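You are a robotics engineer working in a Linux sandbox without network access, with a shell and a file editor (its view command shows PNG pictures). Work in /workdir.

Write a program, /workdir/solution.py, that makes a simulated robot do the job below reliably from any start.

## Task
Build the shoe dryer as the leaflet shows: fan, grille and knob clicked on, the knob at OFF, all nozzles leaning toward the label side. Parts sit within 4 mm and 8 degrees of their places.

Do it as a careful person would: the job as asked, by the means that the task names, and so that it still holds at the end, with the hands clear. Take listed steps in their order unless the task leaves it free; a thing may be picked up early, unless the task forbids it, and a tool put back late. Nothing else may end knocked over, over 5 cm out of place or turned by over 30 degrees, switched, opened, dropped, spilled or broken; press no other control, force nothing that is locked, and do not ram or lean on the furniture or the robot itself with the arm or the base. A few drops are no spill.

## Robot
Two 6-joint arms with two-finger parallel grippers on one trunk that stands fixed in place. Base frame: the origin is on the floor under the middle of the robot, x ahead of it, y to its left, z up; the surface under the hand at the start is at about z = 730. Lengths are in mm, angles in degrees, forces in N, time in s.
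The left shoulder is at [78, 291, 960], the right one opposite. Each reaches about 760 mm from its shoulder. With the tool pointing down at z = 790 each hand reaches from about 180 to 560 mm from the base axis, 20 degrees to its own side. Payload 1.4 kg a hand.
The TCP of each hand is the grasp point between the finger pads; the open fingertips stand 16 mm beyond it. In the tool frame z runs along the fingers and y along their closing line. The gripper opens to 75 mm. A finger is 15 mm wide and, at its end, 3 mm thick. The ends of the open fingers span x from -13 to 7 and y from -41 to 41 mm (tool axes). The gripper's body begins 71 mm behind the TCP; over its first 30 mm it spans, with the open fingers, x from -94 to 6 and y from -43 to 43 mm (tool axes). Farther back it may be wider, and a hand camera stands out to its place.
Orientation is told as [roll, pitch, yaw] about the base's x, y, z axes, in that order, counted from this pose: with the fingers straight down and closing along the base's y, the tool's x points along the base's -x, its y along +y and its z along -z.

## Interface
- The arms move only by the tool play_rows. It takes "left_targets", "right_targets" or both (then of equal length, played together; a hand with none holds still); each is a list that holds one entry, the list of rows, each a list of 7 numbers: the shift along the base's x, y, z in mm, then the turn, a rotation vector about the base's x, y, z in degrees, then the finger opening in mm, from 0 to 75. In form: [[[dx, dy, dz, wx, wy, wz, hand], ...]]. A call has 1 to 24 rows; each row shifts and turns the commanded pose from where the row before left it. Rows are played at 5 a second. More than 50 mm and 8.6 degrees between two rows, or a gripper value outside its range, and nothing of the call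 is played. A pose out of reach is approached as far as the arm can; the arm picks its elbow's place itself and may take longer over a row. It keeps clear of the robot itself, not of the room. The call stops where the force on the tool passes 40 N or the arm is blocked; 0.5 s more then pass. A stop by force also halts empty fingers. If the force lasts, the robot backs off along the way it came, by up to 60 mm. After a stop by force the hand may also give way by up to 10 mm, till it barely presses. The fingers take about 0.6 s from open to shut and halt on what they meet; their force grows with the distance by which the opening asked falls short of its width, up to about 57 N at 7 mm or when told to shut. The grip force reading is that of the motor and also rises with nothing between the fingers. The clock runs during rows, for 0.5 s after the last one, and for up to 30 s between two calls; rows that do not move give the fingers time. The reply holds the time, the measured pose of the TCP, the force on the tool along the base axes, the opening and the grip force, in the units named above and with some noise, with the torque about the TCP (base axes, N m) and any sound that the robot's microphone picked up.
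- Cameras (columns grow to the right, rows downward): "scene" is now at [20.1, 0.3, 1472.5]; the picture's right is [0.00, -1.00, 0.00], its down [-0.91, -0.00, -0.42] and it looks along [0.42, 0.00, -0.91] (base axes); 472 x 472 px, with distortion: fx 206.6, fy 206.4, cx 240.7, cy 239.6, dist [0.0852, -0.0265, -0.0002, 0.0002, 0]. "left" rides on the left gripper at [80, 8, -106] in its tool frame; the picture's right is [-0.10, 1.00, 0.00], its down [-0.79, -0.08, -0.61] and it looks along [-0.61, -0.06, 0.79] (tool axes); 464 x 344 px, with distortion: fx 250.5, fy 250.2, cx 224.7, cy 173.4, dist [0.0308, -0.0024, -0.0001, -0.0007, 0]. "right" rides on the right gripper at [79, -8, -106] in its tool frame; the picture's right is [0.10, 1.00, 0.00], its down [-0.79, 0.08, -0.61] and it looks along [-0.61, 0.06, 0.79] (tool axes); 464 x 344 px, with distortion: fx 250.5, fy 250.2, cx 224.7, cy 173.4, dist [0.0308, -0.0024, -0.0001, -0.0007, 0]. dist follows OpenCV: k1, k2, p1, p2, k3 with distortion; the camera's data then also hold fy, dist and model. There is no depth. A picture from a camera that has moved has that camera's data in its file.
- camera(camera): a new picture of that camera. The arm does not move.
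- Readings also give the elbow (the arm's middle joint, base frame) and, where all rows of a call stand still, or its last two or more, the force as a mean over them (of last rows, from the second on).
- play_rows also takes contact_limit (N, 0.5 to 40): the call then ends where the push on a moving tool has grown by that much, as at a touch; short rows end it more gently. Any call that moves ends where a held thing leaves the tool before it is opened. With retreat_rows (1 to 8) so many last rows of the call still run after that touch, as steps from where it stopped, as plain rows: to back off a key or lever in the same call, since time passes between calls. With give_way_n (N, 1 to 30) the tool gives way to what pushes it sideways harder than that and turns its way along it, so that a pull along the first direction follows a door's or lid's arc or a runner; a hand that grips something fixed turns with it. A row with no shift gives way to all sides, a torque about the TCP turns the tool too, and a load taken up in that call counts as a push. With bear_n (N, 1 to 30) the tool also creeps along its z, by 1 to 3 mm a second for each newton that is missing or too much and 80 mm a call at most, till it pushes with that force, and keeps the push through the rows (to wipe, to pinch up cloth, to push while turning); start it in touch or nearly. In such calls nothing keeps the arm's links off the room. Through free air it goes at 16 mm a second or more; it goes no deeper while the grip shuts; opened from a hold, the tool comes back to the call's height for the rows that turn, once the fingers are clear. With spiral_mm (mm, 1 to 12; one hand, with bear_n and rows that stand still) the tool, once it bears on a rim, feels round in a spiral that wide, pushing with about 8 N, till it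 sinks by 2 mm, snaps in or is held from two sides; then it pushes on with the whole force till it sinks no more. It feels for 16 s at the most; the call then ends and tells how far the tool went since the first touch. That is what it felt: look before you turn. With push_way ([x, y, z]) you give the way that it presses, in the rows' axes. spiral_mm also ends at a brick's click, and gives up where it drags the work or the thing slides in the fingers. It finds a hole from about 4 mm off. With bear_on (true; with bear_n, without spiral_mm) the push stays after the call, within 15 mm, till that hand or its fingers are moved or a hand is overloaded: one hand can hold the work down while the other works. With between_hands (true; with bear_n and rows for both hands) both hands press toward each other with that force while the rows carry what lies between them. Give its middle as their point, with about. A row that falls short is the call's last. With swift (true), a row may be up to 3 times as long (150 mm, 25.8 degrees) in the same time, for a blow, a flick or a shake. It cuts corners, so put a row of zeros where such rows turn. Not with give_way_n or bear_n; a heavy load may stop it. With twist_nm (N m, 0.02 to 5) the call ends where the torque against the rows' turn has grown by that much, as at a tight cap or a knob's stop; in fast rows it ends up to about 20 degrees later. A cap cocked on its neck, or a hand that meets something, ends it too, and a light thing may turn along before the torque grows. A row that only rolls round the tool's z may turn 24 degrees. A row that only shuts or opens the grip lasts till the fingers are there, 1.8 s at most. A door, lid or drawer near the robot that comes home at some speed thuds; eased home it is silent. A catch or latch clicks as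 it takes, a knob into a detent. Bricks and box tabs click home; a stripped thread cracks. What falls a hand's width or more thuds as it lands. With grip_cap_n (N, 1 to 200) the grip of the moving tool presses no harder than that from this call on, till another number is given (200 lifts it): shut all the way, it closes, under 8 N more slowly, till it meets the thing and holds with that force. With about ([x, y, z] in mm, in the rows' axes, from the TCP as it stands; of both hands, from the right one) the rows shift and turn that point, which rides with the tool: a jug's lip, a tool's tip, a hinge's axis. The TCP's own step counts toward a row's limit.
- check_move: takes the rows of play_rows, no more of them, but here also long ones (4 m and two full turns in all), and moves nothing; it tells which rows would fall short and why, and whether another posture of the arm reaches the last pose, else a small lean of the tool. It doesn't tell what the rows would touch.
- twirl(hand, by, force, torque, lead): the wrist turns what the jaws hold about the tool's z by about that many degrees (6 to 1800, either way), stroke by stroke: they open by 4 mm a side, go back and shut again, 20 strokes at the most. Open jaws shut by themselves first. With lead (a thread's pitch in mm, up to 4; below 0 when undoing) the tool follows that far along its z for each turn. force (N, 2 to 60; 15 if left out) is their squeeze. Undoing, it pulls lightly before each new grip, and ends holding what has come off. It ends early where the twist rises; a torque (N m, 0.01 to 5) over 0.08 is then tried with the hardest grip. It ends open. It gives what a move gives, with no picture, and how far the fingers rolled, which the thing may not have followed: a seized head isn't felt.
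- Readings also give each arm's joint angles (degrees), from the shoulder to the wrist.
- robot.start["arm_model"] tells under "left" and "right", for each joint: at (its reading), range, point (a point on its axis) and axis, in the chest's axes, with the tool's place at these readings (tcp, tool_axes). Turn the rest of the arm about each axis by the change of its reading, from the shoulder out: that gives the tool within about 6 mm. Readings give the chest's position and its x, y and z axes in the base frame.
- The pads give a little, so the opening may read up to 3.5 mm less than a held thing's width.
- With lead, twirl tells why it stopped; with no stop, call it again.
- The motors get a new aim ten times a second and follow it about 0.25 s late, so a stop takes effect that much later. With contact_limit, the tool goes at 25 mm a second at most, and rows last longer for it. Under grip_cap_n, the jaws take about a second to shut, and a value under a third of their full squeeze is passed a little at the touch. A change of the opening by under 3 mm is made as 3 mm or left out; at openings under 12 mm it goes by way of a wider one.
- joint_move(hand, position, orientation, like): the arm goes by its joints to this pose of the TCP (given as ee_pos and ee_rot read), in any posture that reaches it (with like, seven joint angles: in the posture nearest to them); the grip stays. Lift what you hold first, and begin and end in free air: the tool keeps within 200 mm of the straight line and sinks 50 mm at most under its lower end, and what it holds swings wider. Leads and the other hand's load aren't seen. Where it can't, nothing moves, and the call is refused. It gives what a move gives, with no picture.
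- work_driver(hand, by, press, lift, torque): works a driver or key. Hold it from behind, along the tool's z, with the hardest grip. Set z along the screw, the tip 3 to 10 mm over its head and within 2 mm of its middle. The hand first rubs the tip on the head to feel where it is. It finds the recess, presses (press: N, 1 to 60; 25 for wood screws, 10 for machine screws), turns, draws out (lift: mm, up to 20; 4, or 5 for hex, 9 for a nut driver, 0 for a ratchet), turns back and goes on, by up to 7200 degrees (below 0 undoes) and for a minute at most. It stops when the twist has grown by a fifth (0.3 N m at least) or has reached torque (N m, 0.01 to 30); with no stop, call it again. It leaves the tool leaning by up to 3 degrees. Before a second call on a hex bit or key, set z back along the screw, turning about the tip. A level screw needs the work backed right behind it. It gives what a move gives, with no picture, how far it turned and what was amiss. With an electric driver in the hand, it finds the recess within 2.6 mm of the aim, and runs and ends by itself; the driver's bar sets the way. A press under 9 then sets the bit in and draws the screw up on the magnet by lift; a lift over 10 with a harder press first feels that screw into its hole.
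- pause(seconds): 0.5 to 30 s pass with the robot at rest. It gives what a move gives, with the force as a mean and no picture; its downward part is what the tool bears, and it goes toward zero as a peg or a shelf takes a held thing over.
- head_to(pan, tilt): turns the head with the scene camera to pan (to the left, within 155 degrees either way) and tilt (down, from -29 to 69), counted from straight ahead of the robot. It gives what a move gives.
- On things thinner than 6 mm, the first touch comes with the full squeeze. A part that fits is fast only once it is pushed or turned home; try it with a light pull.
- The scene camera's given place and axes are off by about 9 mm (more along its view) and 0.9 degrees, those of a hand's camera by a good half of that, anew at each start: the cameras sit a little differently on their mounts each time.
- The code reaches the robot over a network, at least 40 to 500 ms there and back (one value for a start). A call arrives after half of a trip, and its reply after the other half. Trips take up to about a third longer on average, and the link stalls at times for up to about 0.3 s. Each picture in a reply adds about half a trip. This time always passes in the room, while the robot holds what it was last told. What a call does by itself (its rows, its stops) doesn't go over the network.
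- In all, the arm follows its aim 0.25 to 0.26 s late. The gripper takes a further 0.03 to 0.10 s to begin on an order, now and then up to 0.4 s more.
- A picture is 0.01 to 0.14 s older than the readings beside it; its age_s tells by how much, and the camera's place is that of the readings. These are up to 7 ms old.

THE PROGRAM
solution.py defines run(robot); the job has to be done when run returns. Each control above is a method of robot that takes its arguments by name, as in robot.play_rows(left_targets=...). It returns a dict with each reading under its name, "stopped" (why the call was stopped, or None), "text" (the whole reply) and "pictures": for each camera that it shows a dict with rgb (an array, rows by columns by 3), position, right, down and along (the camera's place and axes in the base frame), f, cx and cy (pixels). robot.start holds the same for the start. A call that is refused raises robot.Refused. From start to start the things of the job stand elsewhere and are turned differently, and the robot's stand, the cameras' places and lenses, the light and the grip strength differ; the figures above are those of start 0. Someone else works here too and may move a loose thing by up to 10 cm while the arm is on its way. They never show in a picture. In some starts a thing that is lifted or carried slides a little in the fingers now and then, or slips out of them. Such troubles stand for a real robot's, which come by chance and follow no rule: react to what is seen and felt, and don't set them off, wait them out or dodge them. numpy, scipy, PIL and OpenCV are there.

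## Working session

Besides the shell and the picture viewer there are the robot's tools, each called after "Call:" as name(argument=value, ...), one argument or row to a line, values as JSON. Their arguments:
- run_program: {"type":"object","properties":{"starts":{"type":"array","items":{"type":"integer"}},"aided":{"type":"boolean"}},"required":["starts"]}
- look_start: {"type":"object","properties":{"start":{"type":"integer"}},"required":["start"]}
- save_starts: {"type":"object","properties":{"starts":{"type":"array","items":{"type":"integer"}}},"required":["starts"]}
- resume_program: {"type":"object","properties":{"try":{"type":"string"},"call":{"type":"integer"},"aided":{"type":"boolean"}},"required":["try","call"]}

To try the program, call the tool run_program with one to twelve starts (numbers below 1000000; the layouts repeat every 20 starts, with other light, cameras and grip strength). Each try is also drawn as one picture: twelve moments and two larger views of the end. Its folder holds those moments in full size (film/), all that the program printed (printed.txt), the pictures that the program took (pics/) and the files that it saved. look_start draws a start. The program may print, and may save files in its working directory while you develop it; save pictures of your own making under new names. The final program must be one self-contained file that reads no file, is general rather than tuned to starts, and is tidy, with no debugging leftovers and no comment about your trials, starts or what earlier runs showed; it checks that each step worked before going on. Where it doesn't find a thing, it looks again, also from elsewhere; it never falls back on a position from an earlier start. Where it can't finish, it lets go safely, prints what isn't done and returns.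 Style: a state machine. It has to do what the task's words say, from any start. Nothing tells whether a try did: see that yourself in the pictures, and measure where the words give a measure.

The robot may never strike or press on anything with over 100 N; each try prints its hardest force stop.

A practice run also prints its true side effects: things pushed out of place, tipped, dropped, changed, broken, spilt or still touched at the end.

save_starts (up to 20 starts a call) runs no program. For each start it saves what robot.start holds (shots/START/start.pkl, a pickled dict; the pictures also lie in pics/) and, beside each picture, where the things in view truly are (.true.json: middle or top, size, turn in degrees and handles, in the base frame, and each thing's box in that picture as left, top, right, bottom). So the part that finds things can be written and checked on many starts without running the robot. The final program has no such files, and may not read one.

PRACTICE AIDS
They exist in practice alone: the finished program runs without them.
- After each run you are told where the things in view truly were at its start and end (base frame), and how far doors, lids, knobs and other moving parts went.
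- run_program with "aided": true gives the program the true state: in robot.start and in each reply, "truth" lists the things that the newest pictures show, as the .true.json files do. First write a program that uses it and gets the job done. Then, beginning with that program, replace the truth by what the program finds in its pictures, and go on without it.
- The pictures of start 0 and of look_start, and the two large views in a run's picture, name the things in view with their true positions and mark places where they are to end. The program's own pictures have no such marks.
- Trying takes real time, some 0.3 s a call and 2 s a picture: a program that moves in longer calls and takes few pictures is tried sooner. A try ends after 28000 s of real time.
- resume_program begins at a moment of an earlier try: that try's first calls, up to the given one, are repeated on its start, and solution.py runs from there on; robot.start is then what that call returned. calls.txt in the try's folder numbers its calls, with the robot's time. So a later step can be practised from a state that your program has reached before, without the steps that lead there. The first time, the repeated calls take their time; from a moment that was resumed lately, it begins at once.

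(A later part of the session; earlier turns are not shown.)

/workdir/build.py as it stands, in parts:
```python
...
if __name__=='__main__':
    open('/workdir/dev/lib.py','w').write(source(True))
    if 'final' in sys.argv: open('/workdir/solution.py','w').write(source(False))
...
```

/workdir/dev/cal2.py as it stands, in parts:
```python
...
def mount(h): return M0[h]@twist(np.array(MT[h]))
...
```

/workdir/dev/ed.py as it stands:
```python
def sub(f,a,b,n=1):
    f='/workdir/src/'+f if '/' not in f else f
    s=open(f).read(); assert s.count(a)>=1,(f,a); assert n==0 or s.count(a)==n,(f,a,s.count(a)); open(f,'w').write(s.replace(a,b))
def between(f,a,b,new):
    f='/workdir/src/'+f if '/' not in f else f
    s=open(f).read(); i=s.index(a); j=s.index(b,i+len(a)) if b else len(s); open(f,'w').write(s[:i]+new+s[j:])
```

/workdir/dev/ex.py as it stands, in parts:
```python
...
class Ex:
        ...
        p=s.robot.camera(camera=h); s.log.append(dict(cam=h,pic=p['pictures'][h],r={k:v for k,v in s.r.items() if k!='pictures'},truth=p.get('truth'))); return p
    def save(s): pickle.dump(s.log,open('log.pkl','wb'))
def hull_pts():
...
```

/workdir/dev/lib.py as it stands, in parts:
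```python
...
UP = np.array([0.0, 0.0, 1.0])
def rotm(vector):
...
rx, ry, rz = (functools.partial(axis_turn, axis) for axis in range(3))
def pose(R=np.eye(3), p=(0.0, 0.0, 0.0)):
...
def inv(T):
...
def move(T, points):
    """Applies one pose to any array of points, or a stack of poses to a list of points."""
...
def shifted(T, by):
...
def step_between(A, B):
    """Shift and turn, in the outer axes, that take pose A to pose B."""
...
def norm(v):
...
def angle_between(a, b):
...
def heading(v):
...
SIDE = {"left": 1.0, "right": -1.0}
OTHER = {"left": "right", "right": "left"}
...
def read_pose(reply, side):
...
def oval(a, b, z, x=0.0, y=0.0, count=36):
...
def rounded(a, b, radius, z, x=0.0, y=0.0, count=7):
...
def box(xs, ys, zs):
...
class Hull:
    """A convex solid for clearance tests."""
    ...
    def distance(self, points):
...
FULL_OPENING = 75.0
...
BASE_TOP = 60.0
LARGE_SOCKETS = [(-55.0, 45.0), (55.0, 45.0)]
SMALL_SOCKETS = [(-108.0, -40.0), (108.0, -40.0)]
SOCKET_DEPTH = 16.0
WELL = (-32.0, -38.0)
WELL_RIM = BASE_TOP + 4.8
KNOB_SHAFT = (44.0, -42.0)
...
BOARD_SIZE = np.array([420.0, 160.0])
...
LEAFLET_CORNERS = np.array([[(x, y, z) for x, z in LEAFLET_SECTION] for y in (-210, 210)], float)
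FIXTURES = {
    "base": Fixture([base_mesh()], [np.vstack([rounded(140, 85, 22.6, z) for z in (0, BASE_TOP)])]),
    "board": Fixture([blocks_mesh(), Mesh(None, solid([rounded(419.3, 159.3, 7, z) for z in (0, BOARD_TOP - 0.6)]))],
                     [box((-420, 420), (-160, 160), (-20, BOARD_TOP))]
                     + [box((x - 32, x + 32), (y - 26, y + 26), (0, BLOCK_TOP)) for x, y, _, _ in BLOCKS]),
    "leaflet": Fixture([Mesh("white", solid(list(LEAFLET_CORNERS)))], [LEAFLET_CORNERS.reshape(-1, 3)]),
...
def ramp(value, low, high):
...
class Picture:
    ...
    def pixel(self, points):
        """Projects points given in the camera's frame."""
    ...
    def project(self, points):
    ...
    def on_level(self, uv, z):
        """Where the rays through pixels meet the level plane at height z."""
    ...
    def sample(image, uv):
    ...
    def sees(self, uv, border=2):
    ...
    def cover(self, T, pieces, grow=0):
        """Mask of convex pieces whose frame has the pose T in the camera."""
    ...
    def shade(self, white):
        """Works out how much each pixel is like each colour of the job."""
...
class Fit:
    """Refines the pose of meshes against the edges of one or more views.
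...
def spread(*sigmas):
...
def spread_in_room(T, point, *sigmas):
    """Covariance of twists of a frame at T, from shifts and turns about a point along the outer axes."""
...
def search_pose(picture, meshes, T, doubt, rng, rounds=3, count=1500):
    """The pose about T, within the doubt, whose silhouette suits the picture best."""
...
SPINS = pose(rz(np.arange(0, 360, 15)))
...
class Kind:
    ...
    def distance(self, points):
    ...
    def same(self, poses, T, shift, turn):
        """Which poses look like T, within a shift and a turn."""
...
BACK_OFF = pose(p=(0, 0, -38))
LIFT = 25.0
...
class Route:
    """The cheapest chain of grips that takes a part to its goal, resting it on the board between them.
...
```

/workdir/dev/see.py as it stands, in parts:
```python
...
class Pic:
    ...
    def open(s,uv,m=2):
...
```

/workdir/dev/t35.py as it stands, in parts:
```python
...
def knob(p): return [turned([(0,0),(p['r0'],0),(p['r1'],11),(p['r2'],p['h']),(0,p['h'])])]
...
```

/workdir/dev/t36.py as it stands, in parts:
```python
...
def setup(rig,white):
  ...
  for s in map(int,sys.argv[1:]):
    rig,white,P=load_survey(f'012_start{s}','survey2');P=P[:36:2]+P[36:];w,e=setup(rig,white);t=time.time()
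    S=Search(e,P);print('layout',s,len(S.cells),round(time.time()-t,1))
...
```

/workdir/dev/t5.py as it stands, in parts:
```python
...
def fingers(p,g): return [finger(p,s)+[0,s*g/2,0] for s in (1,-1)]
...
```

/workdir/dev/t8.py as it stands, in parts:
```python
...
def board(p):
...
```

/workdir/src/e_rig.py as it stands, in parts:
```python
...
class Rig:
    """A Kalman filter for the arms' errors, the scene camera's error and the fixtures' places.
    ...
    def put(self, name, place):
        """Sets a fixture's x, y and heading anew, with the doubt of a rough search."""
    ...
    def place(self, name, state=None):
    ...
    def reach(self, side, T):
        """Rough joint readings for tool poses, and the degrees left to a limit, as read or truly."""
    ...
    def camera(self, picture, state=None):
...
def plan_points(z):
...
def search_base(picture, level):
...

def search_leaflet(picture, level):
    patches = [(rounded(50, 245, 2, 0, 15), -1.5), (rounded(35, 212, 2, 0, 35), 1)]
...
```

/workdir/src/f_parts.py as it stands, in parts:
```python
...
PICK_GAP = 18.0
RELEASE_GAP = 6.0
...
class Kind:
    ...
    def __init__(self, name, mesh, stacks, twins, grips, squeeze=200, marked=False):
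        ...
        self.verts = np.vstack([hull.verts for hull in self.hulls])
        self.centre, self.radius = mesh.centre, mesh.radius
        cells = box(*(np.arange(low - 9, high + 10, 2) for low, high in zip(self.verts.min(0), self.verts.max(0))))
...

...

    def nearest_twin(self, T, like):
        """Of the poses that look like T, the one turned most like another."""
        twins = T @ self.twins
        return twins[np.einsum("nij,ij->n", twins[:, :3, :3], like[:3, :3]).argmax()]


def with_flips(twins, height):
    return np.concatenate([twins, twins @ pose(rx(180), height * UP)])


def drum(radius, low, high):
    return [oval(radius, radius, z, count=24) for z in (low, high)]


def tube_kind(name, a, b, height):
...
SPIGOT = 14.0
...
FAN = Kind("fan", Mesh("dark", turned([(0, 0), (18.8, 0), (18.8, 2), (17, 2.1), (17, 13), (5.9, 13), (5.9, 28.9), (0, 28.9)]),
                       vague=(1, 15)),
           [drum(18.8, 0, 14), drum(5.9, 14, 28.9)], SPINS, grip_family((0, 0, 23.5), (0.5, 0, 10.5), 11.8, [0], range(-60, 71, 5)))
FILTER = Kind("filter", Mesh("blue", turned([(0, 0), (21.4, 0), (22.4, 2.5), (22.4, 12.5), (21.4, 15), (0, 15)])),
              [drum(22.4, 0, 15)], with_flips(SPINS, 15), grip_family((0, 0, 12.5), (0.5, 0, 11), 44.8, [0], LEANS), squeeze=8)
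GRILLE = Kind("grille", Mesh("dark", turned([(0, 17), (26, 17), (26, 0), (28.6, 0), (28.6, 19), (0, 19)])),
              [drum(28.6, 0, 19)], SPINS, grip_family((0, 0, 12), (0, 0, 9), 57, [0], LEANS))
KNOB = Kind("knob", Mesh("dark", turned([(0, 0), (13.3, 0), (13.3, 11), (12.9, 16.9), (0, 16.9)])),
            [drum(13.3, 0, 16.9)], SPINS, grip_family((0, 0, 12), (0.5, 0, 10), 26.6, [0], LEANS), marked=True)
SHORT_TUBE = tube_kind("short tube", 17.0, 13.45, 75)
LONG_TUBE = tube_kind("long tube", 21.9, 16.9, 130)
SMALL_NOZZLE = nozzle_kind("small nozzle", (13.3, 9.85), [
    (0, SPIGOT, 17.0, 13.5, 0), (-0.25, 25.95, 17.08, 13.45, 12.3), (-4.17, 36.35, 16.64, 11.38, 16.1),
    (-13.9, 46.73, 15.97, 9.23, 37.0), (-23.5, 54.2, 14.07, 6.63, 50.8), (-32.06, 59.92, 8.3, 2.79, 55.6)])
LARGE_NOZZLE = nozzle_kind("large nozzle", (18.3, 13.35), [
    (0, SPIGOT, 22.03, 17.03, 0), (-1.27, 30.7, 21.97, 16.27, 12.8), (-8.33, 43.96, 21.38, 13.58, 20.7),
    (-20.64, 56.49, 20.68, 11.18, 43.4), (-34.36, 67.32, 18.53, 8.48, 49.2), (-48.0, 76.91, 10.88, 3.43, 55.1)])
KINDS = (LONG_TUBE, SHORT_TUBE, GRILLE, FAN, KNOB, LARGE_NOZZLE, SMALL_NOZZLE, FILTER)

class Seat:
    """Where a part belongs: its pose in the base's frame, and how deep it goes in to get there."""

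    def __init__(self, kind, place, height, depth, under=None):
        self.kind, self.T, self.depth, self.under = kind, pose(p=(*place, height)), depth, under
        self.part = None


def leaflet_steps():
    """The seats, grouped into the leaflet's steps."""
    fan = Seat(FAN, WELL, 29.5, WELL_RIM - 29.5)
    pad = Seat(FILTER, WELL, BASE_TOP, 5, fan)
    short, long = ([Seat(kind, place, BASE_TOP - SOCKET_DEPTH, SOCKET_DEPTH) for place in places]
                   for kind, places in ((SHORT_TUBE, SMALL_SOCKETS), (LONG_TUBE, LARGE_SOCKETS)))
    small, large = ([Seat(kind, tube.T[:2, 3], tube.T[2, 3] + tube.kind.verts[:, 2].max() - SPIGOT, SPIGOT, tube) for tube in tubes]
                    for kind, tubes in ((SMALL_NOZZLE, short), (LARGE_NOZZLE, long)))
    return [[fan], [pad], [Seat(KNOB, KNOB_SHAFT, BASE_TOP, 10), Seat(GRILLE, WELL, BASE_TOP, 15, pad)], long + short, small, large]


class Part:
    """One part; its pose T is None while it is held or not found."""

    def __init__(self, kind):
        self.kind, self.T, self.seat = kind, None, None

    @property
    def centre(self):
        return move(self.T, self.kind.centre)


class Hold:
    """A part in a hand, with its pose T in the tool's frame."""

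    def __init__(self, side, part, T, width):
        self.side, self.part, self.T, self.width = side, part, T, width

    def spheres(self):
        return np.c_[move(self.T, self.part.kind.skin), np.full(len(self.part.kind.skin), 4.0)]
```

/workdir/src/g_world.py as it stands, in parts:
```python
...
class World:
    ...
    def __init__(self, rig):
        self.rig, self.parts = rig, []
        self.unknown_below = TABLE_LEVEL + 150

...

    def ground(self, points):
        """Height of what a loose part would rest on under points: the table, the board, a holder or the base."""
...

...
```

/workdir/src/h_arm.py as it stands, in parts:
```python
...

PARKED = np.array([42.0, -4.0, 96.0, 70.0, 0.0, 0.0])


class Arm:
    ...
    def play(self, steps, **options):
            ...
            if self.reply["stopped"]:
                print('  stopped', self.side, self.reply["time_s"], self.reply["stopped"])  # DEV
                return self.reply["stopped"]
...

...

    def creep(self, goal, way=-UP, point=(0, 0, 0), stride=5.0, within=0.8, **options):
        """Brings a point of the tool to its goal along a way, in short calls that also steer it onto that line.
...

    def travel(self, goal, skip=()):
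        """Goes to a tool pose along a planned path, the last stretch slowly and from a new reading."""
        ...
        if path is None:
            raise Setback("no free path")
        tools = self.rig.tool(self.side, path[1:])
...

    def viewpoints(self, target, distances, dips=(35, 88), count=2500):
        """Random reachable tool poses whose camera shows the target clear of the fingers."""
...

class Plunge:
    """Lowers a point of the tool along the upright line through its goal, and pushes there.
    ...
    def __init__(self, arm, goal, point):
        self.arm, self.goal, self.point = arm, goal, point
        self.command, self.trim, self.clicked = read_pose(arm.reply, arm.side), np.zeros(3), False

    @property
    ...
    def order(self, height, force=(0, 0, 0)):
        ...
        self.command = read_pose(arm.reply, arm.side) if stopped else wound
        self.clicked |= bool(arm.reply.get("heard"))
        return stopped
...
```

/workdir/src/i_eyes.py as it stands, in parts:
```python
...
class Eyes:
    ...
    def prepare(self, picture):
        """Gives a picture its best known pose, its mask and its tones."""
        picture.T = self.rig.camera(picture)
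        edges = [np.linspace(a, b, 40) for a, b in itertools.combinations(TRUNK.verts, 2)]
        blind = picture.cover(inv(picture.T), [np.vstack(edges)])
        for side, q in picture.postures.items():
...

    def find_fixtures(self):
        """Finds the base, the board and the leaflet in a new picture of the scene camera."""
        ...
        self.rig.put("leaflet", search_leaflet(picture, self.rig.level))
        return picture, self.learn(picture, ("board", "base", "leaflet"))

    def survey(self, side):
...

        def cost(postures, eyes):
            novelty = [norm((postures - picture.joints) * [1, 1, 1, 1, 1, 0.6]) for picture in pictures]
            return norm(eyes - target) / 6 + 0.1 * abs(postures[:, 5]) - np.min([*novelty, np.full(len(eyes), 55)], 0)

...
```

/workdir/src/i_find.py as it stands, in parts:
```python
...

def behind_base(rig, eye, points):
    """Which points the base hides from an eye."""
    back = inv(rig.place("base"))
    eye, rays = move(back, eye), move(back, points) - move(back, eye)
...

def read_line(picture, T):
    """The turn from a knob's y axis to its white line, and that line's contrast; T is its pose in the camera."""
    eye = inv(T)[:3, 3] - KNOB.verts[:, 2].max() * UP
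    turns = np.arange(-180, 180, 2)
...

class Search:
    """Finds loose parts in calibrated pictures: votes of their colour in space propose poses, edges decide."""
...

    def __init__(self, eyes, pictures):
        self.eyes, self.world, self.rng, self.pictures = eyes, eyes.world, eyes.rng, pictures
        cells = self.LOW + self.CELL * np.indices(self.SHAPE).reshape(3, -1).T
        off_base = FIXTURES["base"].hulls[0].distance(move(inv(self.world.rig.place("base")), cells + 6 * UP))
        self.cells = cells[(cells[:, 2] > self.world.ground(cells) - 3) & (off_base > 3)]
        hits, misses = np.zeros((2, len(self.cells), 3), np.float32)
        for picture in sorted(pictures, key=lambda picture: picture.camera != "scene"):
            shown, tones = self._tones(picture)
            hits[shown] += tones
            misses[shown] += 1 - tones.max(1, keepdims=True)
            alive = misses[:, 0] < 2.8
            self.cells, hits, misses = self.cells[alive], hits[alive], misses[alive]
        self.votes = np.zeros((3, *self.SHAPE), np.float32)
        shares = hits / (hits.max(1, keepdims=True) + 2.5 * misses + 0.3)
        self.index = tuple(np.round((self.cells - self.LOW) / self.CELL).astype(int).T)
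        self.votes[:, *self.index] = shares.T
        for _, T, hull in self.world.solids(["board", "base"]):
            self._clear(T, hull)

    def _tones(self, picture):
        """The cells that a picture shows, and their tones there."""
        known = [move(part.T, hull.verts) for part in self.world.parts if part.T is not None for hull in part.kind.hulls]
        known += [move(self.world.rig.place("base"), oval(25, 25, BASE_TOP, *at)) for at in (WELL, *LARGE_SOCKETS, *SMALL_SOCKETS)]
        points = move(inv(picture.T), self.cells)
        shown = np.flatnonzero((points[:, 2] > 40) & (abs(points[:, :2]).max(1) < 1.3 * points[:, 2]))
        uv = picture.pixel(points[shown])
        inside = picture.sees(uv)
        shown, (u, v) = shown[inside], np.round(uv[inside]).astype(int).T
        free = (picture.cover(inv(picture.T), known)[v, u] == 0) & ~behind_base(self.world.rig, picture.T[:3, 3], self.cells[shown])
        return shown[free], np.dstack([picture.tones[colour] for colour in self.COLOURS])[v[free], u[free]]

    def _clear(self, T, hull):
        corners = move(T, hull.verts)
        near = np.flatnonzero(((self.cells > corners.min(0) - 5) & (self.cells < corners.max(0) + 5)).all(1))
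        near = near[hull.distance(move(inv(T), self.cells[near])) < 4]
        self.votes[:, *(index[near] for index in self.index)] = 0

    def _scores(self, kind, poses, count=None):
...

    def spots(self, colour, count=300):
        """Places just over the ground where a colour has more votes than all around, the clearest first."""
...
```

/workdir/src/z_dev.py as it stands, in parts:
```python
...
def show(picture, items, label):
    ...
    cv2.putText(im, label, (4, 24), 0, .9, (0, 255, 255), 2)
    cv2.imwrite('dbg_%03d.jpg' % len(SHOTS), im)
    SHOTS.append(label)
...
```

```bash
cd /workdir; cat > /tmp/e.py <<'E'
import sys;sys.path.insert(0,'/workdir/dev')
from ed import *
between('i_find.py','    def __init__(self, eyes','    def _clear(','''    def __init__(self, eyes, pictures):
        self.eyes, self.world, self.rng, self.pictures = eyes, eyes.world, eyes.rng, pictures
        cells = self.LOW + self.CELL * np.indices(self.SHAPE).reshape(3, -1).T
        self.cells = cells[(cells[:, 2] > self.world.ground(cells) - 3) & (self.world.table.distance(cells) < 10)]
        hits, misses = np.zeros((len(self.cells), 3)), np.zeros(len(self.cells))
        for picture in sorted(pictures, key=lambda picture: picture.camera != "scene"):
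            shown, tones, plain = self._tones(picture)
            hits[shown] += tones * np.where(plain[:, None], 1, (0.15, 0.7, 0.7))
            misses[shown] += 1 - tones.max(1)
            alive = misses < 2.8
            self.cells, hits, misses = self.cells[alive], hits[alive], misses[alive]
        self.index = tuple(np.round((self.cells - self.LOW) / self.CELL).astype(int).T)
        self.low = abs(self.cells[:, 2] - self.world.ground(self.cells) - 10) < 2.6
        self.votes = np.zeros((3, *self.SHAPE), np.float32)
        self.votes[(slice(None), *self.index)] = hits.T / (hits.max(1) + 2.5 * misses + 0.3)
        for _, T, hull in self.world.solids(["board", "base"]):
            self._clear(T, hull)

    def _tones(self, picture):
        """The cells that a picture shows, their tones there, and whether the ground behind them is plain."""
        rig, back = self.world.rig, inv(picture.T)
        known = [move(part.T, hull.verts) for part in self.world.parts if part.T is not None for hull in part.kind.hulls]
        points = move(back, self.cells)
        shown = np.flatnonzero((points[:, 2] > 40) & (abs(points[:, :2]).max(1) < 1.3 * points[:, 2]))
        uv = picture.pixel(points[shown])
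        inside = picture.sees(uv)
        shown, (u, v) = shown[inside], np.round(uv[inside]).astype(int).T
        free = (picture.cover(back, known)[v, u] == 0) & ~behind_base(rig, picture.T[:3, 3], self.cells[shown])
        shown, u, v = shown[free], u[free], v[free]
        base = back @ rig.place("base")
        holes = [oval(26, 26, BASE_TOP, *at) for at in (WELL, *LARGE_SOCKETS, *SMALL_SOCKETS)]
        busy = picture.cover(base, [FIXTURES["base"].hulls[0].verts], 2) > picture.cover(base, [rounded(135, 80, 20, BASE_TOP)])
        busy |= (picture.cover(base, holes) | picture.cover(back @ rig.place("leaflet"), [LEAFLET_CORNERS.reshape(-1, 3)])) > 0
        plain = ~busy[v, u] & (self.world.table.distance(picture.on_level(np.c_[u, v], rig.level) + UP) < -4)
        return shown, np.dstack([picture.tones[colour] for colour in self.COLOURS])[v, u], plain

''')
sub('i_find.py','self.votes[:, *(index[near] for index in self.index)] = 0','self.votes[(slice(None), *(index[near] for index in self.index))] = 0')
between('i_find.py','    def spots(',None,'''    def spots(self, colour, gap, count):
        """Places just over the ground where a colour has more votes than all around, the clearest first."""
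        volume = self.votes[self.COLOURS.index(colour)]
        contrast = ndimage.uniform_filter(volume, (3, 3, 1)) - ndimage.uniform_filter(volume, (19, 19, 1))
        contrast = contrast[self.index] * self.low
        spots, found = self.cells[contrast > 0.25][np.argsort(-contrast[contrast > 0.25])], []
        while len(spots) and len(found) < count:
            found.append(spots[0])
            spots = spots[norm(spots - spots[0]) > gap]
        return np.reshape(found, (-1, 3))

    def proposals(self, kind):
        """For place after place, the likeliest first, the poses that a part may have there."""
        spots = self.spots(kind.colour, 6, 400)
        spots[:, 2] = self.world.ground(spots)
        spins = [SPINS[:1 if len(kind.alike) > 4 and abs(rest[2, 2]) > 0.99 else None] @ rest for rest in kind.rests]
        poses = (pose(p=spots)[:, None] @ np.concatenate(spins)).reshape(-1, 4, 4)
        scores, centres = self._scores(kind, poses, 28), move(poses, [kind.centre])[:, 0]
        while len(poses) and scores.max() > 0.2:
            near = norm(centres - centres[scores.argmax()]) < 12 + kind.radius / 2
            local = self.world.grounded(kind, poses[near])
            merits, found = self._scores(kind, local), []
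            for wanted in [*np.unique(np.round(local[:, 2, :3], 2), axis=0), None, None]:
                choice = merits if wanted is None else np.where(norm(local[:, 2, :3] - wanted) < 0.1, merits, -9)
                if choice.max() > -9:
                    T = local[choice.argmax()]
                    found.append(self._refine(kind, T))
                    merits[kind.same(local, T, 99, 50)] = -9
            found.sort(key=lambda entry: -entry[0])
            yield [T for i, (score, T) in enumerate(found)
                   if score > max(found[0][0] - 0.2, 0.2) and not any(kind.same(U, T, 6, 15) for _, U in found[:i])]
            poses, scores, centres = poses[~near], scores[~near], centres[~near]

    def locate(self, part):
        """Gives a part the best pose that the pictures bear out, if there is one."""
        kind, results = part.kind, [(0, None)]
        for poses in itertools.islice(self.proposals(kind), 4):
            results += [self.eyes.fit_loose(kind, T, self.pictures) for T in poses]
            quality, T = max(results, key=lambda result: result[0])
            if quality > 0.7:
                break
        quality, T = max(results, key=lambda result: result[0])
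        print('   ', kind.name, [round(float(r[0]), 2) for r in results[1:]], None if T is None else move(T, kind.centre).round())  # DEV
        if quality > 0.52:
            part.T = T
            for hull in kind.hulls:
                self._clear(T, hull)
''')
sub('e_rig.py','''def search_leaflet(''','''def search_table(picture, level, board):
    """The space over the table, whose top is taken as the hull of the wood near the board."""
    points = plan_points(level)
    uv = picture.project(points)
    wood = ndimage.binary_opening((picture.sample(picture.tones["wood"], uv) > 0.6) & picture.sees(uv), np.ones((3, 3)))
    near = (abs(move(inv(board), points)[..., :2]) < BOARD_SIZE + (260, 400)).all(-1)
    top = np.vstack([points[wood & near], move(board, box((-450, 450), (-180, 180), [0]))])
    corners = cv2.boxPoints(cv2.minAreaRect(top[:, :2].astype(np.float32)))
    return Hull(np.array([(x, y, z) for x, y in corners for z in (level - 50, level + 500)]))


def search_leaflet(''')
sub('i_eyes.py','''        return picture, self.learn(picture, ("board", "base", "leaflet"))
''','''        results = self.learn(picture, ("board", "base", "leaflet"))
        self.world.table = search_table(picture, self.rig.level, self.rig.place("board"))
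        return picture, results
''')
sub('g_world.py','self.rig, self.parts = rig, []','self.rig, self.parts, self.table = rig, [], None')
sub('/workdir/dev/t36.py','w,e=setup(rig,white);t=','w,e=setup(rig,white);w.table=search_table(P[-1],rig.level,rig.place("board"));print(w.table.verts[::2,:2].round().tolist());t=')
sub('/workdir/dev/t36.py','P=P[:36:2]+P[36:];','')
E
python3 /tmp/e.py; python3 build.py; python3 dev/t36.py 3 8
```

```text
[[264.0, -680.0], [996.0, -680.0], [996.0, 620.0], [264.0, 620.0]]
layout 3 156703 5.6
    long tube [0.83, 0.83] [627. 193. 805.]
    long tube [0.76, 0.77] [ 382. -417.  805.]
    short tube [0.87, 0.87] [ 544. -283.  778.]
    short tube [0.83] [627. 261. 777.]
    grille [0.59, 0.84] [357. -55. 749.]
    fan [0.63, 0.24, 0.23, 0.19, 0.45, 0.23, 0.46, 0.3, 0.34, 0.21, 0.07, 0.12, 0.13, 0.08, 0.21, 0.05, 0.11, 0.09, 0.21] [346. 307. 755.]
    knob [0.2, 0.23, 0.68, 0.68, 0.95, 0.91] [ 347. -185.  748.]
    large nozzle [0.81, 0.27] [497. 324. 780.]
    large nozzle [0.92, 0.32, 0.2, 0.11, 0.23, 0.21] [ 469. -389.  757.]
    small nozzle [0.79, 0.3] [496. 238. 771.]
    small nozzle [0.9, 0.42, 0.42] [ 418. -262.  775.]
    filter [0.9] [327. 175. 748.]
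15.7
  OFF fan [346.46 307.31 754.51] [3.46 1.31 0.51] 0 0
  OFF knob [ 346.71 -184.99  748.27] [1.71 1.01 0.27] 180 0
  OFF large nozzle [496.93 324.41 780.03] [3.93 0.41 0.03] 0 0
[[264.0, -680.0], [996.0, -680.0], [996.0, 620.0], [264.0, 620.0]]
layout 8 184694 4.8
    long tube [0.4, 0.3, 0.37, 0.58, 0.63, 0.12, 0.02, 0.05, 0.06] [ 356. -376.  805.]
    long tube [0.38, 0.41, 0.1, 0.02, 0.05, 0.05, 0.11, 0.18, 0.13] [669. 302. 805.]
    short tube [0.1, 0.22, 0.58, 0.32, 0.61, 0.59, 0.11, 0.17, 0.22, 0.26] [ 639. -279.  777.]
    short tube [0.13, 0.15, 0.57, 0.19, 0.16, 0.15, 0.24, 0.19, 0.05] [618. 185. 778.]
    grille [0.81, 0.37, 0.28, 0.18] [ 322. -111.  748.]
    fan [0.16, 0.11, 0.22, 0.14, 0.06, 0.08, 0.18, 0.13, 0.04, 0.07, 0.12, 0.11, 0.12, 0.1, 0.19, 0.14, 0.04, 0.02, 0.12, 0.08] [677. 305. 744.]
    knob [0.2, 0.18, 0.16, 0.15, 0.14, 0.41, 0.38, 0.19, 0.21, 0.27, 0.16, 0.1, 0.09, 0.08, 0.14, 0.08, 0.06, 0.13, 0.1] [448. 361. 746.]
    large nozzle [0.79, 0.29] [448. 252. 780.]
    large nozzle [0.61, 0.21, 0.13, 0.13, 0.05, 0.08, 0.11, 0.06, 0.03, 0.05, 0.15, 0.05, 0.06, 0.04, 0.03, 0.1, 0.08, 0.06, 0.07, 0.08, 0.15, 0.02, 0.03, 0.01] [ 483. -371.  780.]
    small nozzle [0.85, 0.48, 0.85] [409. 140. 771.]
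    small nozzle [0.65, 0.44] [ 418. -286.  771.]
    filter [0.92, 0.26, 0.56] [339. 105. 748.]
23.8
  MISSING long tube
  OFF short tube [ 639.13 -278.84  777.19] [3.13 2.16 0.19] 0 0
  MISSING fan
  MISSING knob
  OFF large nozzle [ 482.61 -370.6   780.35] [3.61 1.4  0.35] 0 0
```

```bash
cd /workdir; cat dev/sol_exp4.py; cat dev/sol_exp3.py | head -75; cat dev/sol_survey.py
```

```text
import sys,pickle,time,re
sys.path.insert(0,'/workdir/dev')
from t22 import *
def run(robot):
    robot=Counted(robot);ROBOT.append(robot);res=open('/workdir/dev/resume.txt').read().strip()
    if res: rng,rig,world,arms,eyes,seats=pickle.load(open('/workdir/runs/'+res,'rb'))
    else:
        S=int(open('/workdir/dev/layout.txt').read())
        rng=np.random.default_rng(0);rig=Rig(robot.start);world=World(rig)
        arms={s:Arm(robot,world,s,rng) for s in SIDE};eyes=Eyes(robot,world,arms,rng)
        for a in arms.values(): a.park()
        p,res=eyes.find_fixtures();P=[]
        for s in SIDE: P+=eyes.survey(s);arms[s].park()
        eyes.review(P+[p])
        f=fake(S);X=rig.place('board')@inv(f.rig.place('board'));world.parts=f.parts;world.unknown_below=0
        for q in world.parts: q.T=X@q.T
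        seats=[s for st in leaflet_steps() for s in st]
    def look(part,pics,doubt,reaches=(8,6,4,3,2,2)):
        fit=Fit([(q,inv(q.T),eyes.screens(q,[part]),.7 if len(pics)>1 else .01) for q in pics],part.kind.meshes,part.T,spread_in_room(part.T,part.kind.centre,*doubt),reaches)
        print('look',part.kind.name,fit.count,round(fit.quality,2),step_between(part.T,fit.T));part.T=fit.T
        show(pics[-1],[(part.kind.meshes,inv(pics[-1].T)@fit.T)],part.kind.name)
    def inhand(arm,pic,doubt):
        h=arm.held;fit=Fit([(pic,inv(rig.mount[arm.side]),(),.01)],h.part.kind.meshes,h.T,spread_in_room(h.T,inv(h.T)[:3,3],*doubt),(6,4,3,2,2))
        print('inhand',fit.count,round(fit.quality,2),step_between(h.T,fit.T));h.T=fit.T
    def say(tag,arm,seat):
        r=arm.reply;print(tag,untwist(inv(rig.place('base')@seat.T)@arm.tool@arm.held.T),r[arm.side+'_ft_force'],r[arm.side+'_moment'],r['stopped'],[l for l in r['text'].split('\n') if not re.match(r'(left|right|time_s|chest|head pan|stops so)',l)])
    for seat in seats:
      try:
        if seat.part: continue
        pickle.dump((rng,rig,world,arms,eyes,seats),open('state%d.pkl'%robot.calls,'wb'));print('call',robot.calls)
        H=rig.place('base')@seat.T;print('=====',seat.kind.name)
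        c=[q for q in world.parts if q.kind is seat.kind and not q.seat]
        if not c or (seat.under and not seat.under.part): print('skip');continue
        part=min(c,key=lambda q:abs(q.centre[1]-H[1,3]))
        r=Route(world,part,H,seat.depth);leg=r.leg
        if leg is None or not leg.final: print('skip');continue
        arm=arms[leg.side];arms[OTHER[leg.side]].park();print(r.chain);part.T=leg.source
        arm.set_opening(leg.width+PICK_GAP,grip_cap_n=part.kind.squeeze)
        arm.travel(part.T@leg.grip@pose(p=(0,0,-55)));pic=eyes.shoot(arm.side);look(part,[pic],(4,4,1,.5,.5,3))
        if 'truth' in robot.last:
            th=robot.last['truth'];th=th['things'] if isinstance(th,dict) else th
            t=min([t for t in th if KN.get(t['name']) is part.kind],key=lambda t:norm(part.centre-t['centre']))
            if norm(part.centre-t['centre'])>15:
                t0=min([u for u in truth(11) if u['name']==t['name']],key=lambda u:norm(part.centre-u['centre']))
                print('moved',t0,t);part.T=stepped(part.T,np.r_[np.array(t['centre'])-t0['centre'],0,0,t['yaw']-t0['yaw']])
                arm.travel(part.T@leg.grip@pose(p=(0,0,-55)));pic=eyes.shoot(arm.side);look(part,[pic],(4,4,1,.5,.5,3))
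        G=part.T@leg.grip;arm.creep(G@pose(p=(0,0,-30)),G[:3,2],stride=12);pic=eyes.shoot(arm.side);look(part,[pic],(2,2,1,.5,.5,1))
        G=part.T@leg.grip;arm.creep(G,G[:3,2],stride=8);print('at',step_between(arm.tool,G))
        arm.set_opening(0,rows=6);print('width',arm.width,leg.width,arm.reply[arm.side+'_finger_force'])
        if abs(arm.width-leg.width)>5: raise Setback('empty')
        arm.held=Hold(arm.side,part,inv(arm.tool)@part.T,leg.width);part.T=None
        arm.creep(shifted(arm.tool,30*UP),UP,stride=8,within=3);pic=eyes.shoot(arm.side);inhand(arm,pic,(2,2,2,2,2,2))
        show(pic,[(part.kind.meshes,inv(rig.mount[arm.side])@arm.held.T)],'held')
        spin=inv(H)@leg.target
        for k,up in enumerate((25,10)):
            goal=lambda: shifted(rig.place('base')@seat.T@spin,(seat.depth+up)*UP)@inv(arm.held.T)
            if k==0: arm.travel(goal())
            else: arm.creep(goal(),point=arm.held.T[:3,3])
            pic=eyes.shoot(arm.side);inhand(arm,pic,(1,1,1,1,1,1));Th=inv(rig.mount[arm.side])@arm.held.T
            print(eyes.learn(pic,['base'],[(part.kind.meshes[0],Th)]),rig.note);say('hover',arm,seat)
        items=[(part.kind.meshes,Th),(FIXTURES['base'].meshes,inv(pic.T)@rig.place('base'))]
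        if seat.kind in (SMALL_NOZZLE,LARGE_NOZZLE):
            tube=seat.under.part;fit=Fit([(pic,inv(pic.T),[(part.kind.meshes[0],Th),(FIXTURES['base'].meshes[0],inv(pic.T)@rig.place('base'))],.01)],tube.kind.meshes,tube.T,spread(1.5,1.5,1,1,1,1),(6,4,3,2,2))
            print('tube',fit.count,fit.quality,untwist(inv(tube.T)@fit.T));items.append((tube.kind.meshes,inv(pic.T)@fit.T))
            top=move(fit.T,[0,0,tube.kind.verts[:,2].max()]);nom=move(rig.place('base')@seat.T,[0,0,seat.depth]);print('top off',top-nom)
            spin=inv(rig.place('base')@seat.T)@shifted(rig.place('base')@seat.T@spin,top-nom)
        show(pic,items,'hover')
        pickle.dump((rng,rig,world,arms,eyes,seats,arm,seat,spin),open('hover%d.pkl'%robot.calls,'wb'));print('hover call',robot.calls)
        for off,az,tilt,fl in eval(open('/workdir/dev/offs.txt').read()):
            up=-seat.depth;G=shifted(goal(),[*off,0]);pt=arm.held.T[:3,3];d=rz(az)[:,0];c=move(G,pt)
            Gt=pose(rotm(np.cross(UP,d)*tilt),c+2.7*d)@pose(p=-c)@G
            arm.creep(shifted(arm.tool,(11-(move(arm.tool,pt)-c)[2])*UP),UP,pt,stride=12,within=3)
            arm.creep(shifted(Gt,11*UP),-UP,pt)
            pl=Plunge(arm,Gt,pt);pl.sink(8);O=lambda:move(arm.tool,pt)-move(goal(),pt)-[.9,-1.5,0];o=[O()]
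            pl.trim*=0;pl.goal=shifted(Gt,-3*d)
            pl.push(2,-fl*d);o.append(O());pl.push(3,-fl*1.3*d);o.append(O())
            pl.goal=shifted(G,pl.offset*[1,1,0]-.3*d);pl.push(3,-fl*.7*d);o.append(O());pl.push(5);o.append(O())
            print('hook',off,az,tilt,fl,*[x.round(1) for x in o],arm.force);pl.ease()
        return
        pic=eyes.shoot(arm.side);inhand(arm,pic,(2,2,2,2,2,2));say('end',arm,seat);show(pic,[(part.kind.meshes,inv(rig.mount[arm.side])@arm.held.T)],'pushed')
        G2=arm.tool;part.T=arm.tool@arm.held.T;part.seat=seat;seat.part=part;arm.held=None
        arm.set_opening(leg.width+RELEASE_GAP,4);print('opened',step_between(G2,arm.tool));arm.creep(arm.tool@pose(p=(0,0,-45)),-arm.tool[:3,2],stride=8,within=3)
        pic=eyes.shoot(arm.side);eyes.learn(pic,['base']);look(part,[pic],(1,1,4,1,1,2));print('seated',untwist(inv(rig.place('base')@seat.T)@part.T))
        part.T=rig.place('base')@seat.T@inv(H)@leg.target
      except Setback as e: print('setback',e);break
    for a in arms.values(): a.park()
import sys,pickle,time,re
sys.path.insert(0,'/workdir/dev')
from t22 import *
def run(robot):
    robot=Counted(robot);ROBOT.append(robot);res=open('/workdir/dev/resume.txt').read().strip()
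    if res: rng,rig,world,arms,eyes,seats=pickle.load(open('/workdir/runs/'+res,'rb'))
    else:
        S=int(open('/workdir/dev/layout.txt').read())
        rng=np.random.default_rng(0);rig=Rig(robot.start);world=World(rig)
        arms={s:Arm(robot,world,s,rng) for s in SIDE};eyes=Eyes(robot,world,arms,rng)
        for a in arms.values(): a.park()
        p,res=eyes.find_fixtures();P=[]
        for s in SIDE: P+=eyes.survey(s);arms[s].park()
        eyes.review(P+[p])
        f=fake(S);X=rig.place('board')@inv(f.rig.place('board'));world.parts=f.parts;world.unknown_below=0
        for q in world.parts: q.T=X@q.T
        seats=[s for st in leaflet_steps() for s in st]
    def look(part,pics,doubt,reaches=(8,6,4,3,2,2)):
        fit=Fit([(q,inv(q.T),eyes.screens(q,[part]),.7 if len(pics)>1 else .01) for q in pics],part.kind.meshes,part.T,spread_in_room(part.T,part.kind.centre,*doubt),reaches)
        print('look',part.kind.name,fit.count,round(fit.quality,2),step_between(part.T,fit.T));part.T=fit.T
        show(pics[-1],[(part.kind.meshes,inv(pics[-1].T)@fit.T)],part.kind.name)
    def inhand(arm,pic,doubt):
        h=arm.held;fit=Fit([(pic,inv(rig.mount[arm.side]),(),.01)],h.part.kind.meshes,h.T,spread_in_room(h.T,inv(h.T)[:3,3],*doubt),(6,4,3,2,2))
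        print('inhand',fit.count,round(fit.quality,2),step_between(h.T,fit.T));h.T=fit.T
    def say(tag,arm,seat):
        r=arm.reply;print(tag,untwist(inv(rig.place('base')@seat.T)@arm.tool@arm.held.T),r[arm.side+'_ft_force'],r[arm.side+'_moment'],r['stopped'],[l for l in r['text'].split('\n') if not re.match(r'(left|right|time_s|chest|head pan|stops so)',l)])
    for seat in seats:
      try:
        if seat.part: continue
        pickle.dump((rng,rig,world,arms,eyes,seats),open('state%d.pkl'%robot.calls,'wb'));print('call',robot.calls)
        H=rig.place('base')@seat.T;print('=====',seat.kind.name)
        c=[q for q in world.parts if q.kind is seat.kind and not q.seat]
        if not c or (seat.under and not seat.under.part): print('skip');continue
        part=min(c,key=lambda q:abs(q.centre[1]-H[1,3]))
        r=Route(world,part,H,seat.depth);leg=r.leg
        if leg is None or not leg.final: print('skip');continue
        arm=arms[leg.side];arms[OTHER[leg.side]].park();print(r.chain);part.T=leg.source
        arm.set_opening(leg.width+PICK_GAP,grip_cap_n=part.kind.squeeze)
        arm.travel(part.T@leg.grip@pose(p=(0,0,-55)));pic=eyes.shoot(arm.side);look(part,[pic],(4,4,1,.5,.5,3))
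        if 'truth' in robot.last:
            th=robot.last['truth'];th=th['things'] if isinstance(th,dict) else th
            t=min([t for t in th if KN.get(t['name']) is part.kind],key=lambda t:norm(part.centre-t['centre']))
            if norm(part.centre-t['centre'])>15:
                t0=min([u for u in truth(11) if u['name']==t['name']],key=lambda u:norm(part.centre-u['centre']))
                print('moved',t0,t);part.T=stepped(part.T,np.r_[np.array(t['centre'])-t0['centre'],0,0,t['yaw']-t0['yaw']])
                arm.travel(part.T@leg.grip@pose(p=(0,0,-55)));pic=eyes.shoot(arm.side);look(part,[pic],(4,4,1,.5,.5,3))
        G=part.T@leg.grip;arm.creep(G@pose(p=(0,0,-30)),G[:3,2],stride=12);pic=eyes.shoot(arm.side);look(part,[pic],(2,2,1,.5,.5,1))
        G=part.T@leg.grip;arm.creep(G,G[:3,2],stride=8);print('at',step_between(arm.tool,G))
        arm.set_opening(0,rows=6);print('width',arm.width,leg.width,arm.reply[arm.side+'_finger_force'])
        if abs(arm.width-leg.width)>5: raise Setback('empty')
        arm.held=Hold(arm.side,part,inv(arm.tool)@part.T,leg.width);part.T=None
        arm.creep(shifted(arm.tool,30*UP),UP,stride=8,within=3);pic=eyes.shoot(arm.side);inhand(arm,pic,(2,2,2,2,2,2))
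        show(pic,[(part.kind.meshes,inv(rig.mount[arm.side])@arm.held.T)],'held')
        spin=inv(H)@leg.target
        for k,up in enumerate((25,10)):
            goal=lambda: shifted(rig.place('base')@seat.T@spin,(seat.depth+up)*UP)@inv(arm.held.T)
            if k==0: arm.travel(goal())
            else: arm.creep(goal(),point=arm.held.T[:3,3])
            pic=eyes.shoot(arm.side);inhand(arm,pic,(1,1,1,1,1,1));Th=inv(rig.mount[arm.side])@arm.held.T
            print(eyes.learn(pic,['base'],[(part.kind.meshes[0],Th)]),rig.note);say('hover',arm,seat)
        items=[(part.kind.meshes,Th),(FIXTURES['base'].meshes,inv(pic.T)@rig.place('base'))]
        if seat.kind in (SMALL_NOZZLE,LARGE_NOZZLE):
            tube=seat.under.part;fit=Fit([(pic,inv(pic.T),[(part.kind.meshes[0],Th),(FIXTURES['base'].meshes[0],inv(pic.T)@rig.place('base'))],.01)],tube.kind.meshes,tube.T,spread(1.5,1.5,1,1,1,1),(6,4,3,2,2))
            print('tube',fit.count,fit.quality,untwist(inv(tube.T)@fit.T));items.append((tube.kind.meshes,inv(pic.T)@fit.T))
            top=move(fit.T,[0,0,tube.kind.verts[:,2].max()]);nom=move(rig.place('base')@seat.T,[0,0,seat.depth]);print('top off',top-nom)
            spin=inv(rig.place('base')@seat.T)@shifted(rig.place('base')@seat.T@spin,top-nom)
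        show(pic,items,'hover')
        up=3 if seat.kind is not FAN else -22
        arm.creep(goal(),point=arm.held.T[:3,3],stride=3);say('ready',arm,seat)
        pl=Plunge(arm,arm.held.T[:3,3]);pl.sink(seat.depth+up+4);say('sunk',arm,seat)
        for n in (4,) if seat.kind is FILTER else (5,10,15,20,25,30,34):
            if pl.aim(force=n): print('STOP');break
            say('push %d'%n,arm,seat)
            if pl.clicked or norm(arm.force)>33: break
        pl.ease();say('eased',arm,seat)
import sys,pickle,time
sys.path.insert(0,'/workdir/dev')
from lib import *
def run(robot):
    t0=time.process_time()
    rng=np.random.default_rng(0);rig=Rig(robot.start);world=World(rig)
    for n in rig.PLACE: rig.put(n,[2000,0,0])
    arms={s:Arm(robot,world,s,rng) for s in SIDE};eyes=Eyes(robot,world,arms,rng)
    for a in arms.values(): a.park()
    p,res=eyes.find_fixtures();
    P=[]
    for s in SIDE:
        P+=eyes.survey(s);P+=eyes.survey(s);arms[s].park()
    for q in P: q.notes=[]
    P.append(p);p.notes=[]
    eyes.recalibrate(P)
    print([n for q in P for n in q.notes if not n[0]][:5])
    print(rig.state[38:].round(1).tolist(),time.process_time()-t0)
    for q in P: q.image=q.tones=q.bright=None
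    pickle.dump((rig,eyes.white,P),open('survey.pkl','wb'))
```

```bash
cd /workdir; cat > /tmp/e.py <<'E'
import sys;sys.path.insert(0,'/workdir/dev')
from ed import *
# ---- seats and parts
between('f_parts.py','class Seat:','class Hold:','''class Seat:
    """Where a part belongs, as a pose in the base's frame.

    From its depth over that pose the part is hemmed in; at the catch it meets a rim if it is off the line.
    """

    def __init__(self, kind, place, height, depth, catch=None, under=None):
        self.kind, self.T, self.under = kind, pose(p=(*place, height)), under
        self.depth, self.catch = depth, catch or depth
        self.clicks = kind in (FAN, KNOB, GRILLE)
        self.part, self.setbacks = None, 0


def leaflet_steps():
    """The seats, grouped into the leaflet's steps."""
    fan = Seat(FAN, WELL, 29.5, WELL_RIM - 29.5, 10)
    pad = Seat(FILTER, WELL, BASE_TOP, 4.8, under=fan)
    caps = [Seat(KNOB, KNOB_SHAFT, BASE_TOP, 10), Seat(GRILLE, WELL, BASE_TOP, 15.5, 4.8, pad)]
    short, long = ([Seat(kind, place, BASE_TOP - SOCKET_DEPTH, SOCKET_DEPTH) for place in places]
                   for kind, places in ((SHORT_TUBE, SMALL_SOCKETS), (LONG_TUBE, LARGE_SOCKETS)))
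    small, large = ([Seat(kind, tube.T[:2, 3], tube.T[2, 3] + tube.kind.height - SPIGOT, SPIGOT, under=tube) for tube in tubes]
                    for kind, tubes in ((SMALL_NOZZLE, short), (LARGE_NOZZLE, long)))
    return [[fan], [pad], caps, long + short, small, large]


class Part:
    """One part; its pose T is None while it is held or lost. Once fitted, it has a pose in the base's frame."""

    def __init__(self, kind):
        self.kind, self.T, self.fitted, self.last_seen = kind, None, None, None

    @property
    def centre(self):
        return move(self.T, self.kind.centre)

    def lose(self):
        self.last_seen, self.T, self.fitted = self.centre, None, None


''')
sub('f_parts.py','self.centre, self.radius = mesh.centre, mesh.radius','self.centre, self.radius, self.height = mesh.centre, mesh.radius, self.verts[:, 2].max()')
sub('i_find.py','KNOB.verts[:, 2].max()','KNOB.height')
sub('g_world.py','''    def ground(self''','''    def carry_fitted(self):
        """Keeps the fitted parts on the base as its estimated place changes."""
        for part in self.parts:
            if part.fitted is not None:
                part.T = self.rig.place("base") @ part.fitted

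    def ground(self''')
sub('e_rig.py','''    @property
    def level(self)''','''    def loosen(self, name, shift):
        """Allows for a fixture having been nudged by about so many mm."""
        where = self.PLACE[name]
        self.doubt[where, where] += spread(shift, shift, shift / 2.5)

    @property
    def level(self)''')
# ---- arm
between('h_arm.py','    def creep(','    def travel(','''    def creep(self, goal, way=-UP, point=(0, 0, 0), stride=6.0, within=0.8):
        """Brings a point of the tool to its goal along a way, in short calls that also steer it onto that line.

        Friction makes each reversal of a joint uncertain, so it never backs up and leaves small turns alone.
        """
        spare, lag = 3, 0.0
        for _ in range(40):
            tool = self.tool
            error = move(goal, point) - move(tool, point)
            ahead, askew = max(error @ way, 0), norm(step_between(tool, goal)[3:]) > 0.8
            across = error - (error @ way) * way
            if ahead < 0.8:
                spare -= 1
                if spare < 0 or (norm(across) < within and not askew):
                    return
            R, advance = (goal if askew else tool)[:3, :3], min(ahead, stride)
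            stopped = self.follow(pose(R, move(tool, point) + across + advance * way - R @ point)[None], 10)
            lag += advance - (move(self.tool, point) - move(tool, point)) @ way
            if lag > 14 and not stopped:
                self.follow(shifted(self.tool, -lag * way)[None], 10)
            if lag > 14 or stopped:
                raise Setback("the hand met something")

''')
between('h_arm.py','    def viewpoints(','class Plunge','''    def viewpoints(self, target, distances, dips, count=2500):
        """Random reachable tool poses whose camera shows the target clear of the fingers."""
        uniform = functools.partial(self.rng.uniform, size=count)
        way = rz(uniform(-180, 180)) @ ry(uniform(*dips))
        facing = way @ rx(uniform(-75, 75)) @ np.array([[0, 0, 1], [1, 0, 0], [0, 1, 0.0]]) @ rx(uniform(-19, -11))
        cameras = pose(facing, target - way[..., 0] * uniform(*distances)[:, None])
        tools = cameras @ inv(self.rig.mount[self.side])
        postures, room = self.rig.reach(self.side, tools)
        good = room > 6
        return tools[good], postures[good], cameras[good]

    def go_view(self, target, distances, cost, dips=(35, 88), skip=()):
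        """Travels to the free viewpoint that costs least; tells whether there was one."""
        tools, postures, cameras = self.viewpoints(target, distances, dips)
        solids, sights = self.world.solids(), self.world.solids(skip)
        order = np.argsort(cost(postures, cameras))[:400]
        for chunk in np.split(order, np.arange(16, len(order), 16)) if len(order) else ():
            free = self.world.clearance(self.side, tools[chunk], FULL_OPENING, solids) > 25
            for i in chunk[free & self.world.in_sight(cameras[chunk, :3, 3], target, sights)][:2]:
                with contextlib.suppress(NoWay):
                    self.travel(tools[i])
                    return True
        return False


''')
sub('h_arm.py','''

PARKED =''','''

class NoWay(Setback):
    """No free path was found, and nothing has moved."""


PARKED =''')
sub('h_arm.py','raise Setback("no free path")','raise NoWay("no free path")')
sub('h_arm.py','''        self.command, self.trim, self.clicked = read_pose(arm.reply, arm.side), np.zeros(3), False
''','''        self.command, self.trim = read_pose(arm.reply, arm.side), np.zeros(3)
        self.load, self.clicked = 0.0, False
''')
between('h_arm.py','        self.clicked |=',None,'''        self.clicked |= any(sound in str(arm.reply.get("heard")) for sound in ("snap", "click"))
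        self.load = 0.0 if stopped else -force[2]
        print('      order', round(float(height), 1), np.round(force, 1), self.offset.round(1), arm.force, arm.reply.get("heard") or '', file=LOG)  # DEV
        return stopped

    def sink(self, steer_above):
        """Goes down till it meets something, steering onto the line as long as it is above a height."""
        ordered, slow = self.height, 0
        while self.height > -6 and ordered > self.height - 9:
            before, bearing = self.height, self.arm.force[2]
            if before > steer_above:
                self.trim -= 0.7 * self.offset * [1, 1, 0]
            ordered -= 3
            stopped = self.order(ordered)
            slow = slow + 1 if before - self.height < 1.5 and before < steer_above else 0
            if stopped or slow > 1 or (slow and self.arm.force[2] > bearing + 2):
                return

    def push(self, down, sideways=(0, 0, 0)):
        return self.order(self.height, sideways - down * UP)

    def ease(self):
        """Takes the push back in steps, so that the arm does not spring up."""
        height = self.height
        for load in np.linspace(self.load, 1, int(self.load / 8) + 2)[1:]:
            height = min(self.height, height + 1.5)
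            self.order(height, -load * UP)

    def rise(self, height):
        """Draws straight back up to a height; tells whether the part came along under a light pull."""
        ordered = self.height
        while self.height < height:
            ordered += 4
            if ordered > self.height + 15 or self.order(ordered):
                self.push(1)
                return False
        return True
''')
# ---- eyes
sub('i_eyes.py','''            picture.T = self.rig.camera(picture)
            if results''','''            picture.T = self.rig.camera(picture)
            self.world.carry_fitted()
            if results''')
sub('i_eyes.py','''        def cost(postures, eyes):
''','''        def cost(postures, cameras):
''')
sub('i_eyes.py','''norm(eyes - target) / 6 + 0.1 * abs(postures[:, 5]) - np.min([*novelty, np.full(len(eyes), 55)], 0)''','''norm(cameras[:, :3, 3] - target) / 6 + 0.1 * abs(postures[:, 5]) - np.min([*novelty, np.full(len(cameras), 55)], 0)''')
sub('i_eyes.py','''    def find_fixtures(self):''','''    def refit(self, picture, part, *doubt):
        """Fits a part anew where it should be, within shifts and turns along the room's axes; tells whether it is there."""
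        kind, screens, back = part.kind, self.screens(picture, [part]), inv(picture.T)
        doubt, views = spread_in_room(part.T, kind.centre, *doubt), [(picture, back, screens, 0.01)]
        fit = Fit(views, kind.meshes, part.T, doubt, (6, 4, 3, 2, 2))
        if fit.quality < 0.65:
            start = picture.T @ search_pose(picture, kind.meshes, back @ part.T, 3 * doubt, self.rng)
            fit = max(fit, Fit(views, kind.meshes, start, 3 * doubt, (6, 4, 3, 2, 2), part.T), key=lambda fit: fit.quality)
        there = fit.quality > 0.4 and coverage(picture, kind, fit.T, screens)[1] > 0.55
        print('    refit', kind.name, there, fit.count, round(fit.quality, 2), step_between(part.T, fit.T).round(1), file=LOG)  # DEV
        show(picture, [(kind.meshes, back @ fit.T)], kind.name)  # DEV
        if there:
            part.T = with_line(fit.T, [picture])[0] if kind is KNOB else fit.T
        return there

    def see_hold(self, arm, *doubt):
        """Fits the held part anew in a picture of its hand; returns that picture, or None if the part is not there."""
        picture, hold = self.shoot(arm.side), arm.held
        kind, back = hold.part.kind, inv(self.rig.mount[arm.side])
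        views, pads = [(picture, back, (), 0.01)], move(inv(hold.T), (0, 0, 9))
        fit = Fit(views, kind.meshes, hold.T, spread_in_room(hold.T, pads, *doubt), (6, 4, 3, 2, 2))
        if fit.quality < 0.7:
            wide = spread_in_room(hold.T, pads, 5, 0.4, 5, 3, 16, 3)
            start = inv(back) @ search_pose(picture, kind.meshes, back @ hold.T, wide, self.rng)
            other = Fit(views, kind.meshes, start, wide, (6, 4, 3, 2, 2), hold.T)
            fit = other if other.quality > fit.quality + 0.08 else fit
        print('    hold', fit.count, round(fit.quality, 2), step_between(hold.T, fit.T).round(1), file=LOG)  # DEV
        if fit.quality < 0.3 and coverage(picture, kind, picture.T @ back @ fit.T, ())[1] < 0.6:
            show(picture, [(kind.meshes, back @ fit.T)], 'not held')  # DEV
            return None
        hold.T = fit.T
        if kind is KNOB:
            hold.T = inv(picture.T @ back) @ with_line(picture.T @ back @ fit.T, [picture])[0]
        return picture

    def miss_parts(self, picture):
        """Loses the loose parts that a picture should show and does not."""
        for part in self.world.parts:
            if part.T is not None and part.fitted is None:
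                shown, share = coverage(picture, part.kind, part.T, self.screens(picture, [part]))
                if shown > 0.6 and share < 0.4:
                    print('  gone', part.kind.name, picture.camera, round(shown, 2), round(share, 2))  # DEV
                    part.lose()

    def scan(self, targets, wanted=3):
        """Near pictures that show each target from several directions."""
        pictures, ways = [], [[] for _ in targets]

        def novelty(i, eyes):
            return np.min([*(angle_between(eyes - targets[i], way) for way in ways[i]), np.full(len(eyes), 50)], 0)

        def cost(postures, cameras):
            eyes, points = cameras[:, :3, 3], move(inv(cameras), targets)
            x, y = points[..., 0] / points[..., 2], points[..., 1] / points[..., 2]
            worth = ((abs(x) < 0.65) & (abs(y + 0.28) < 0.25) & (points[..., 2] > 0)) * ramp(norm(points), 430, 230)
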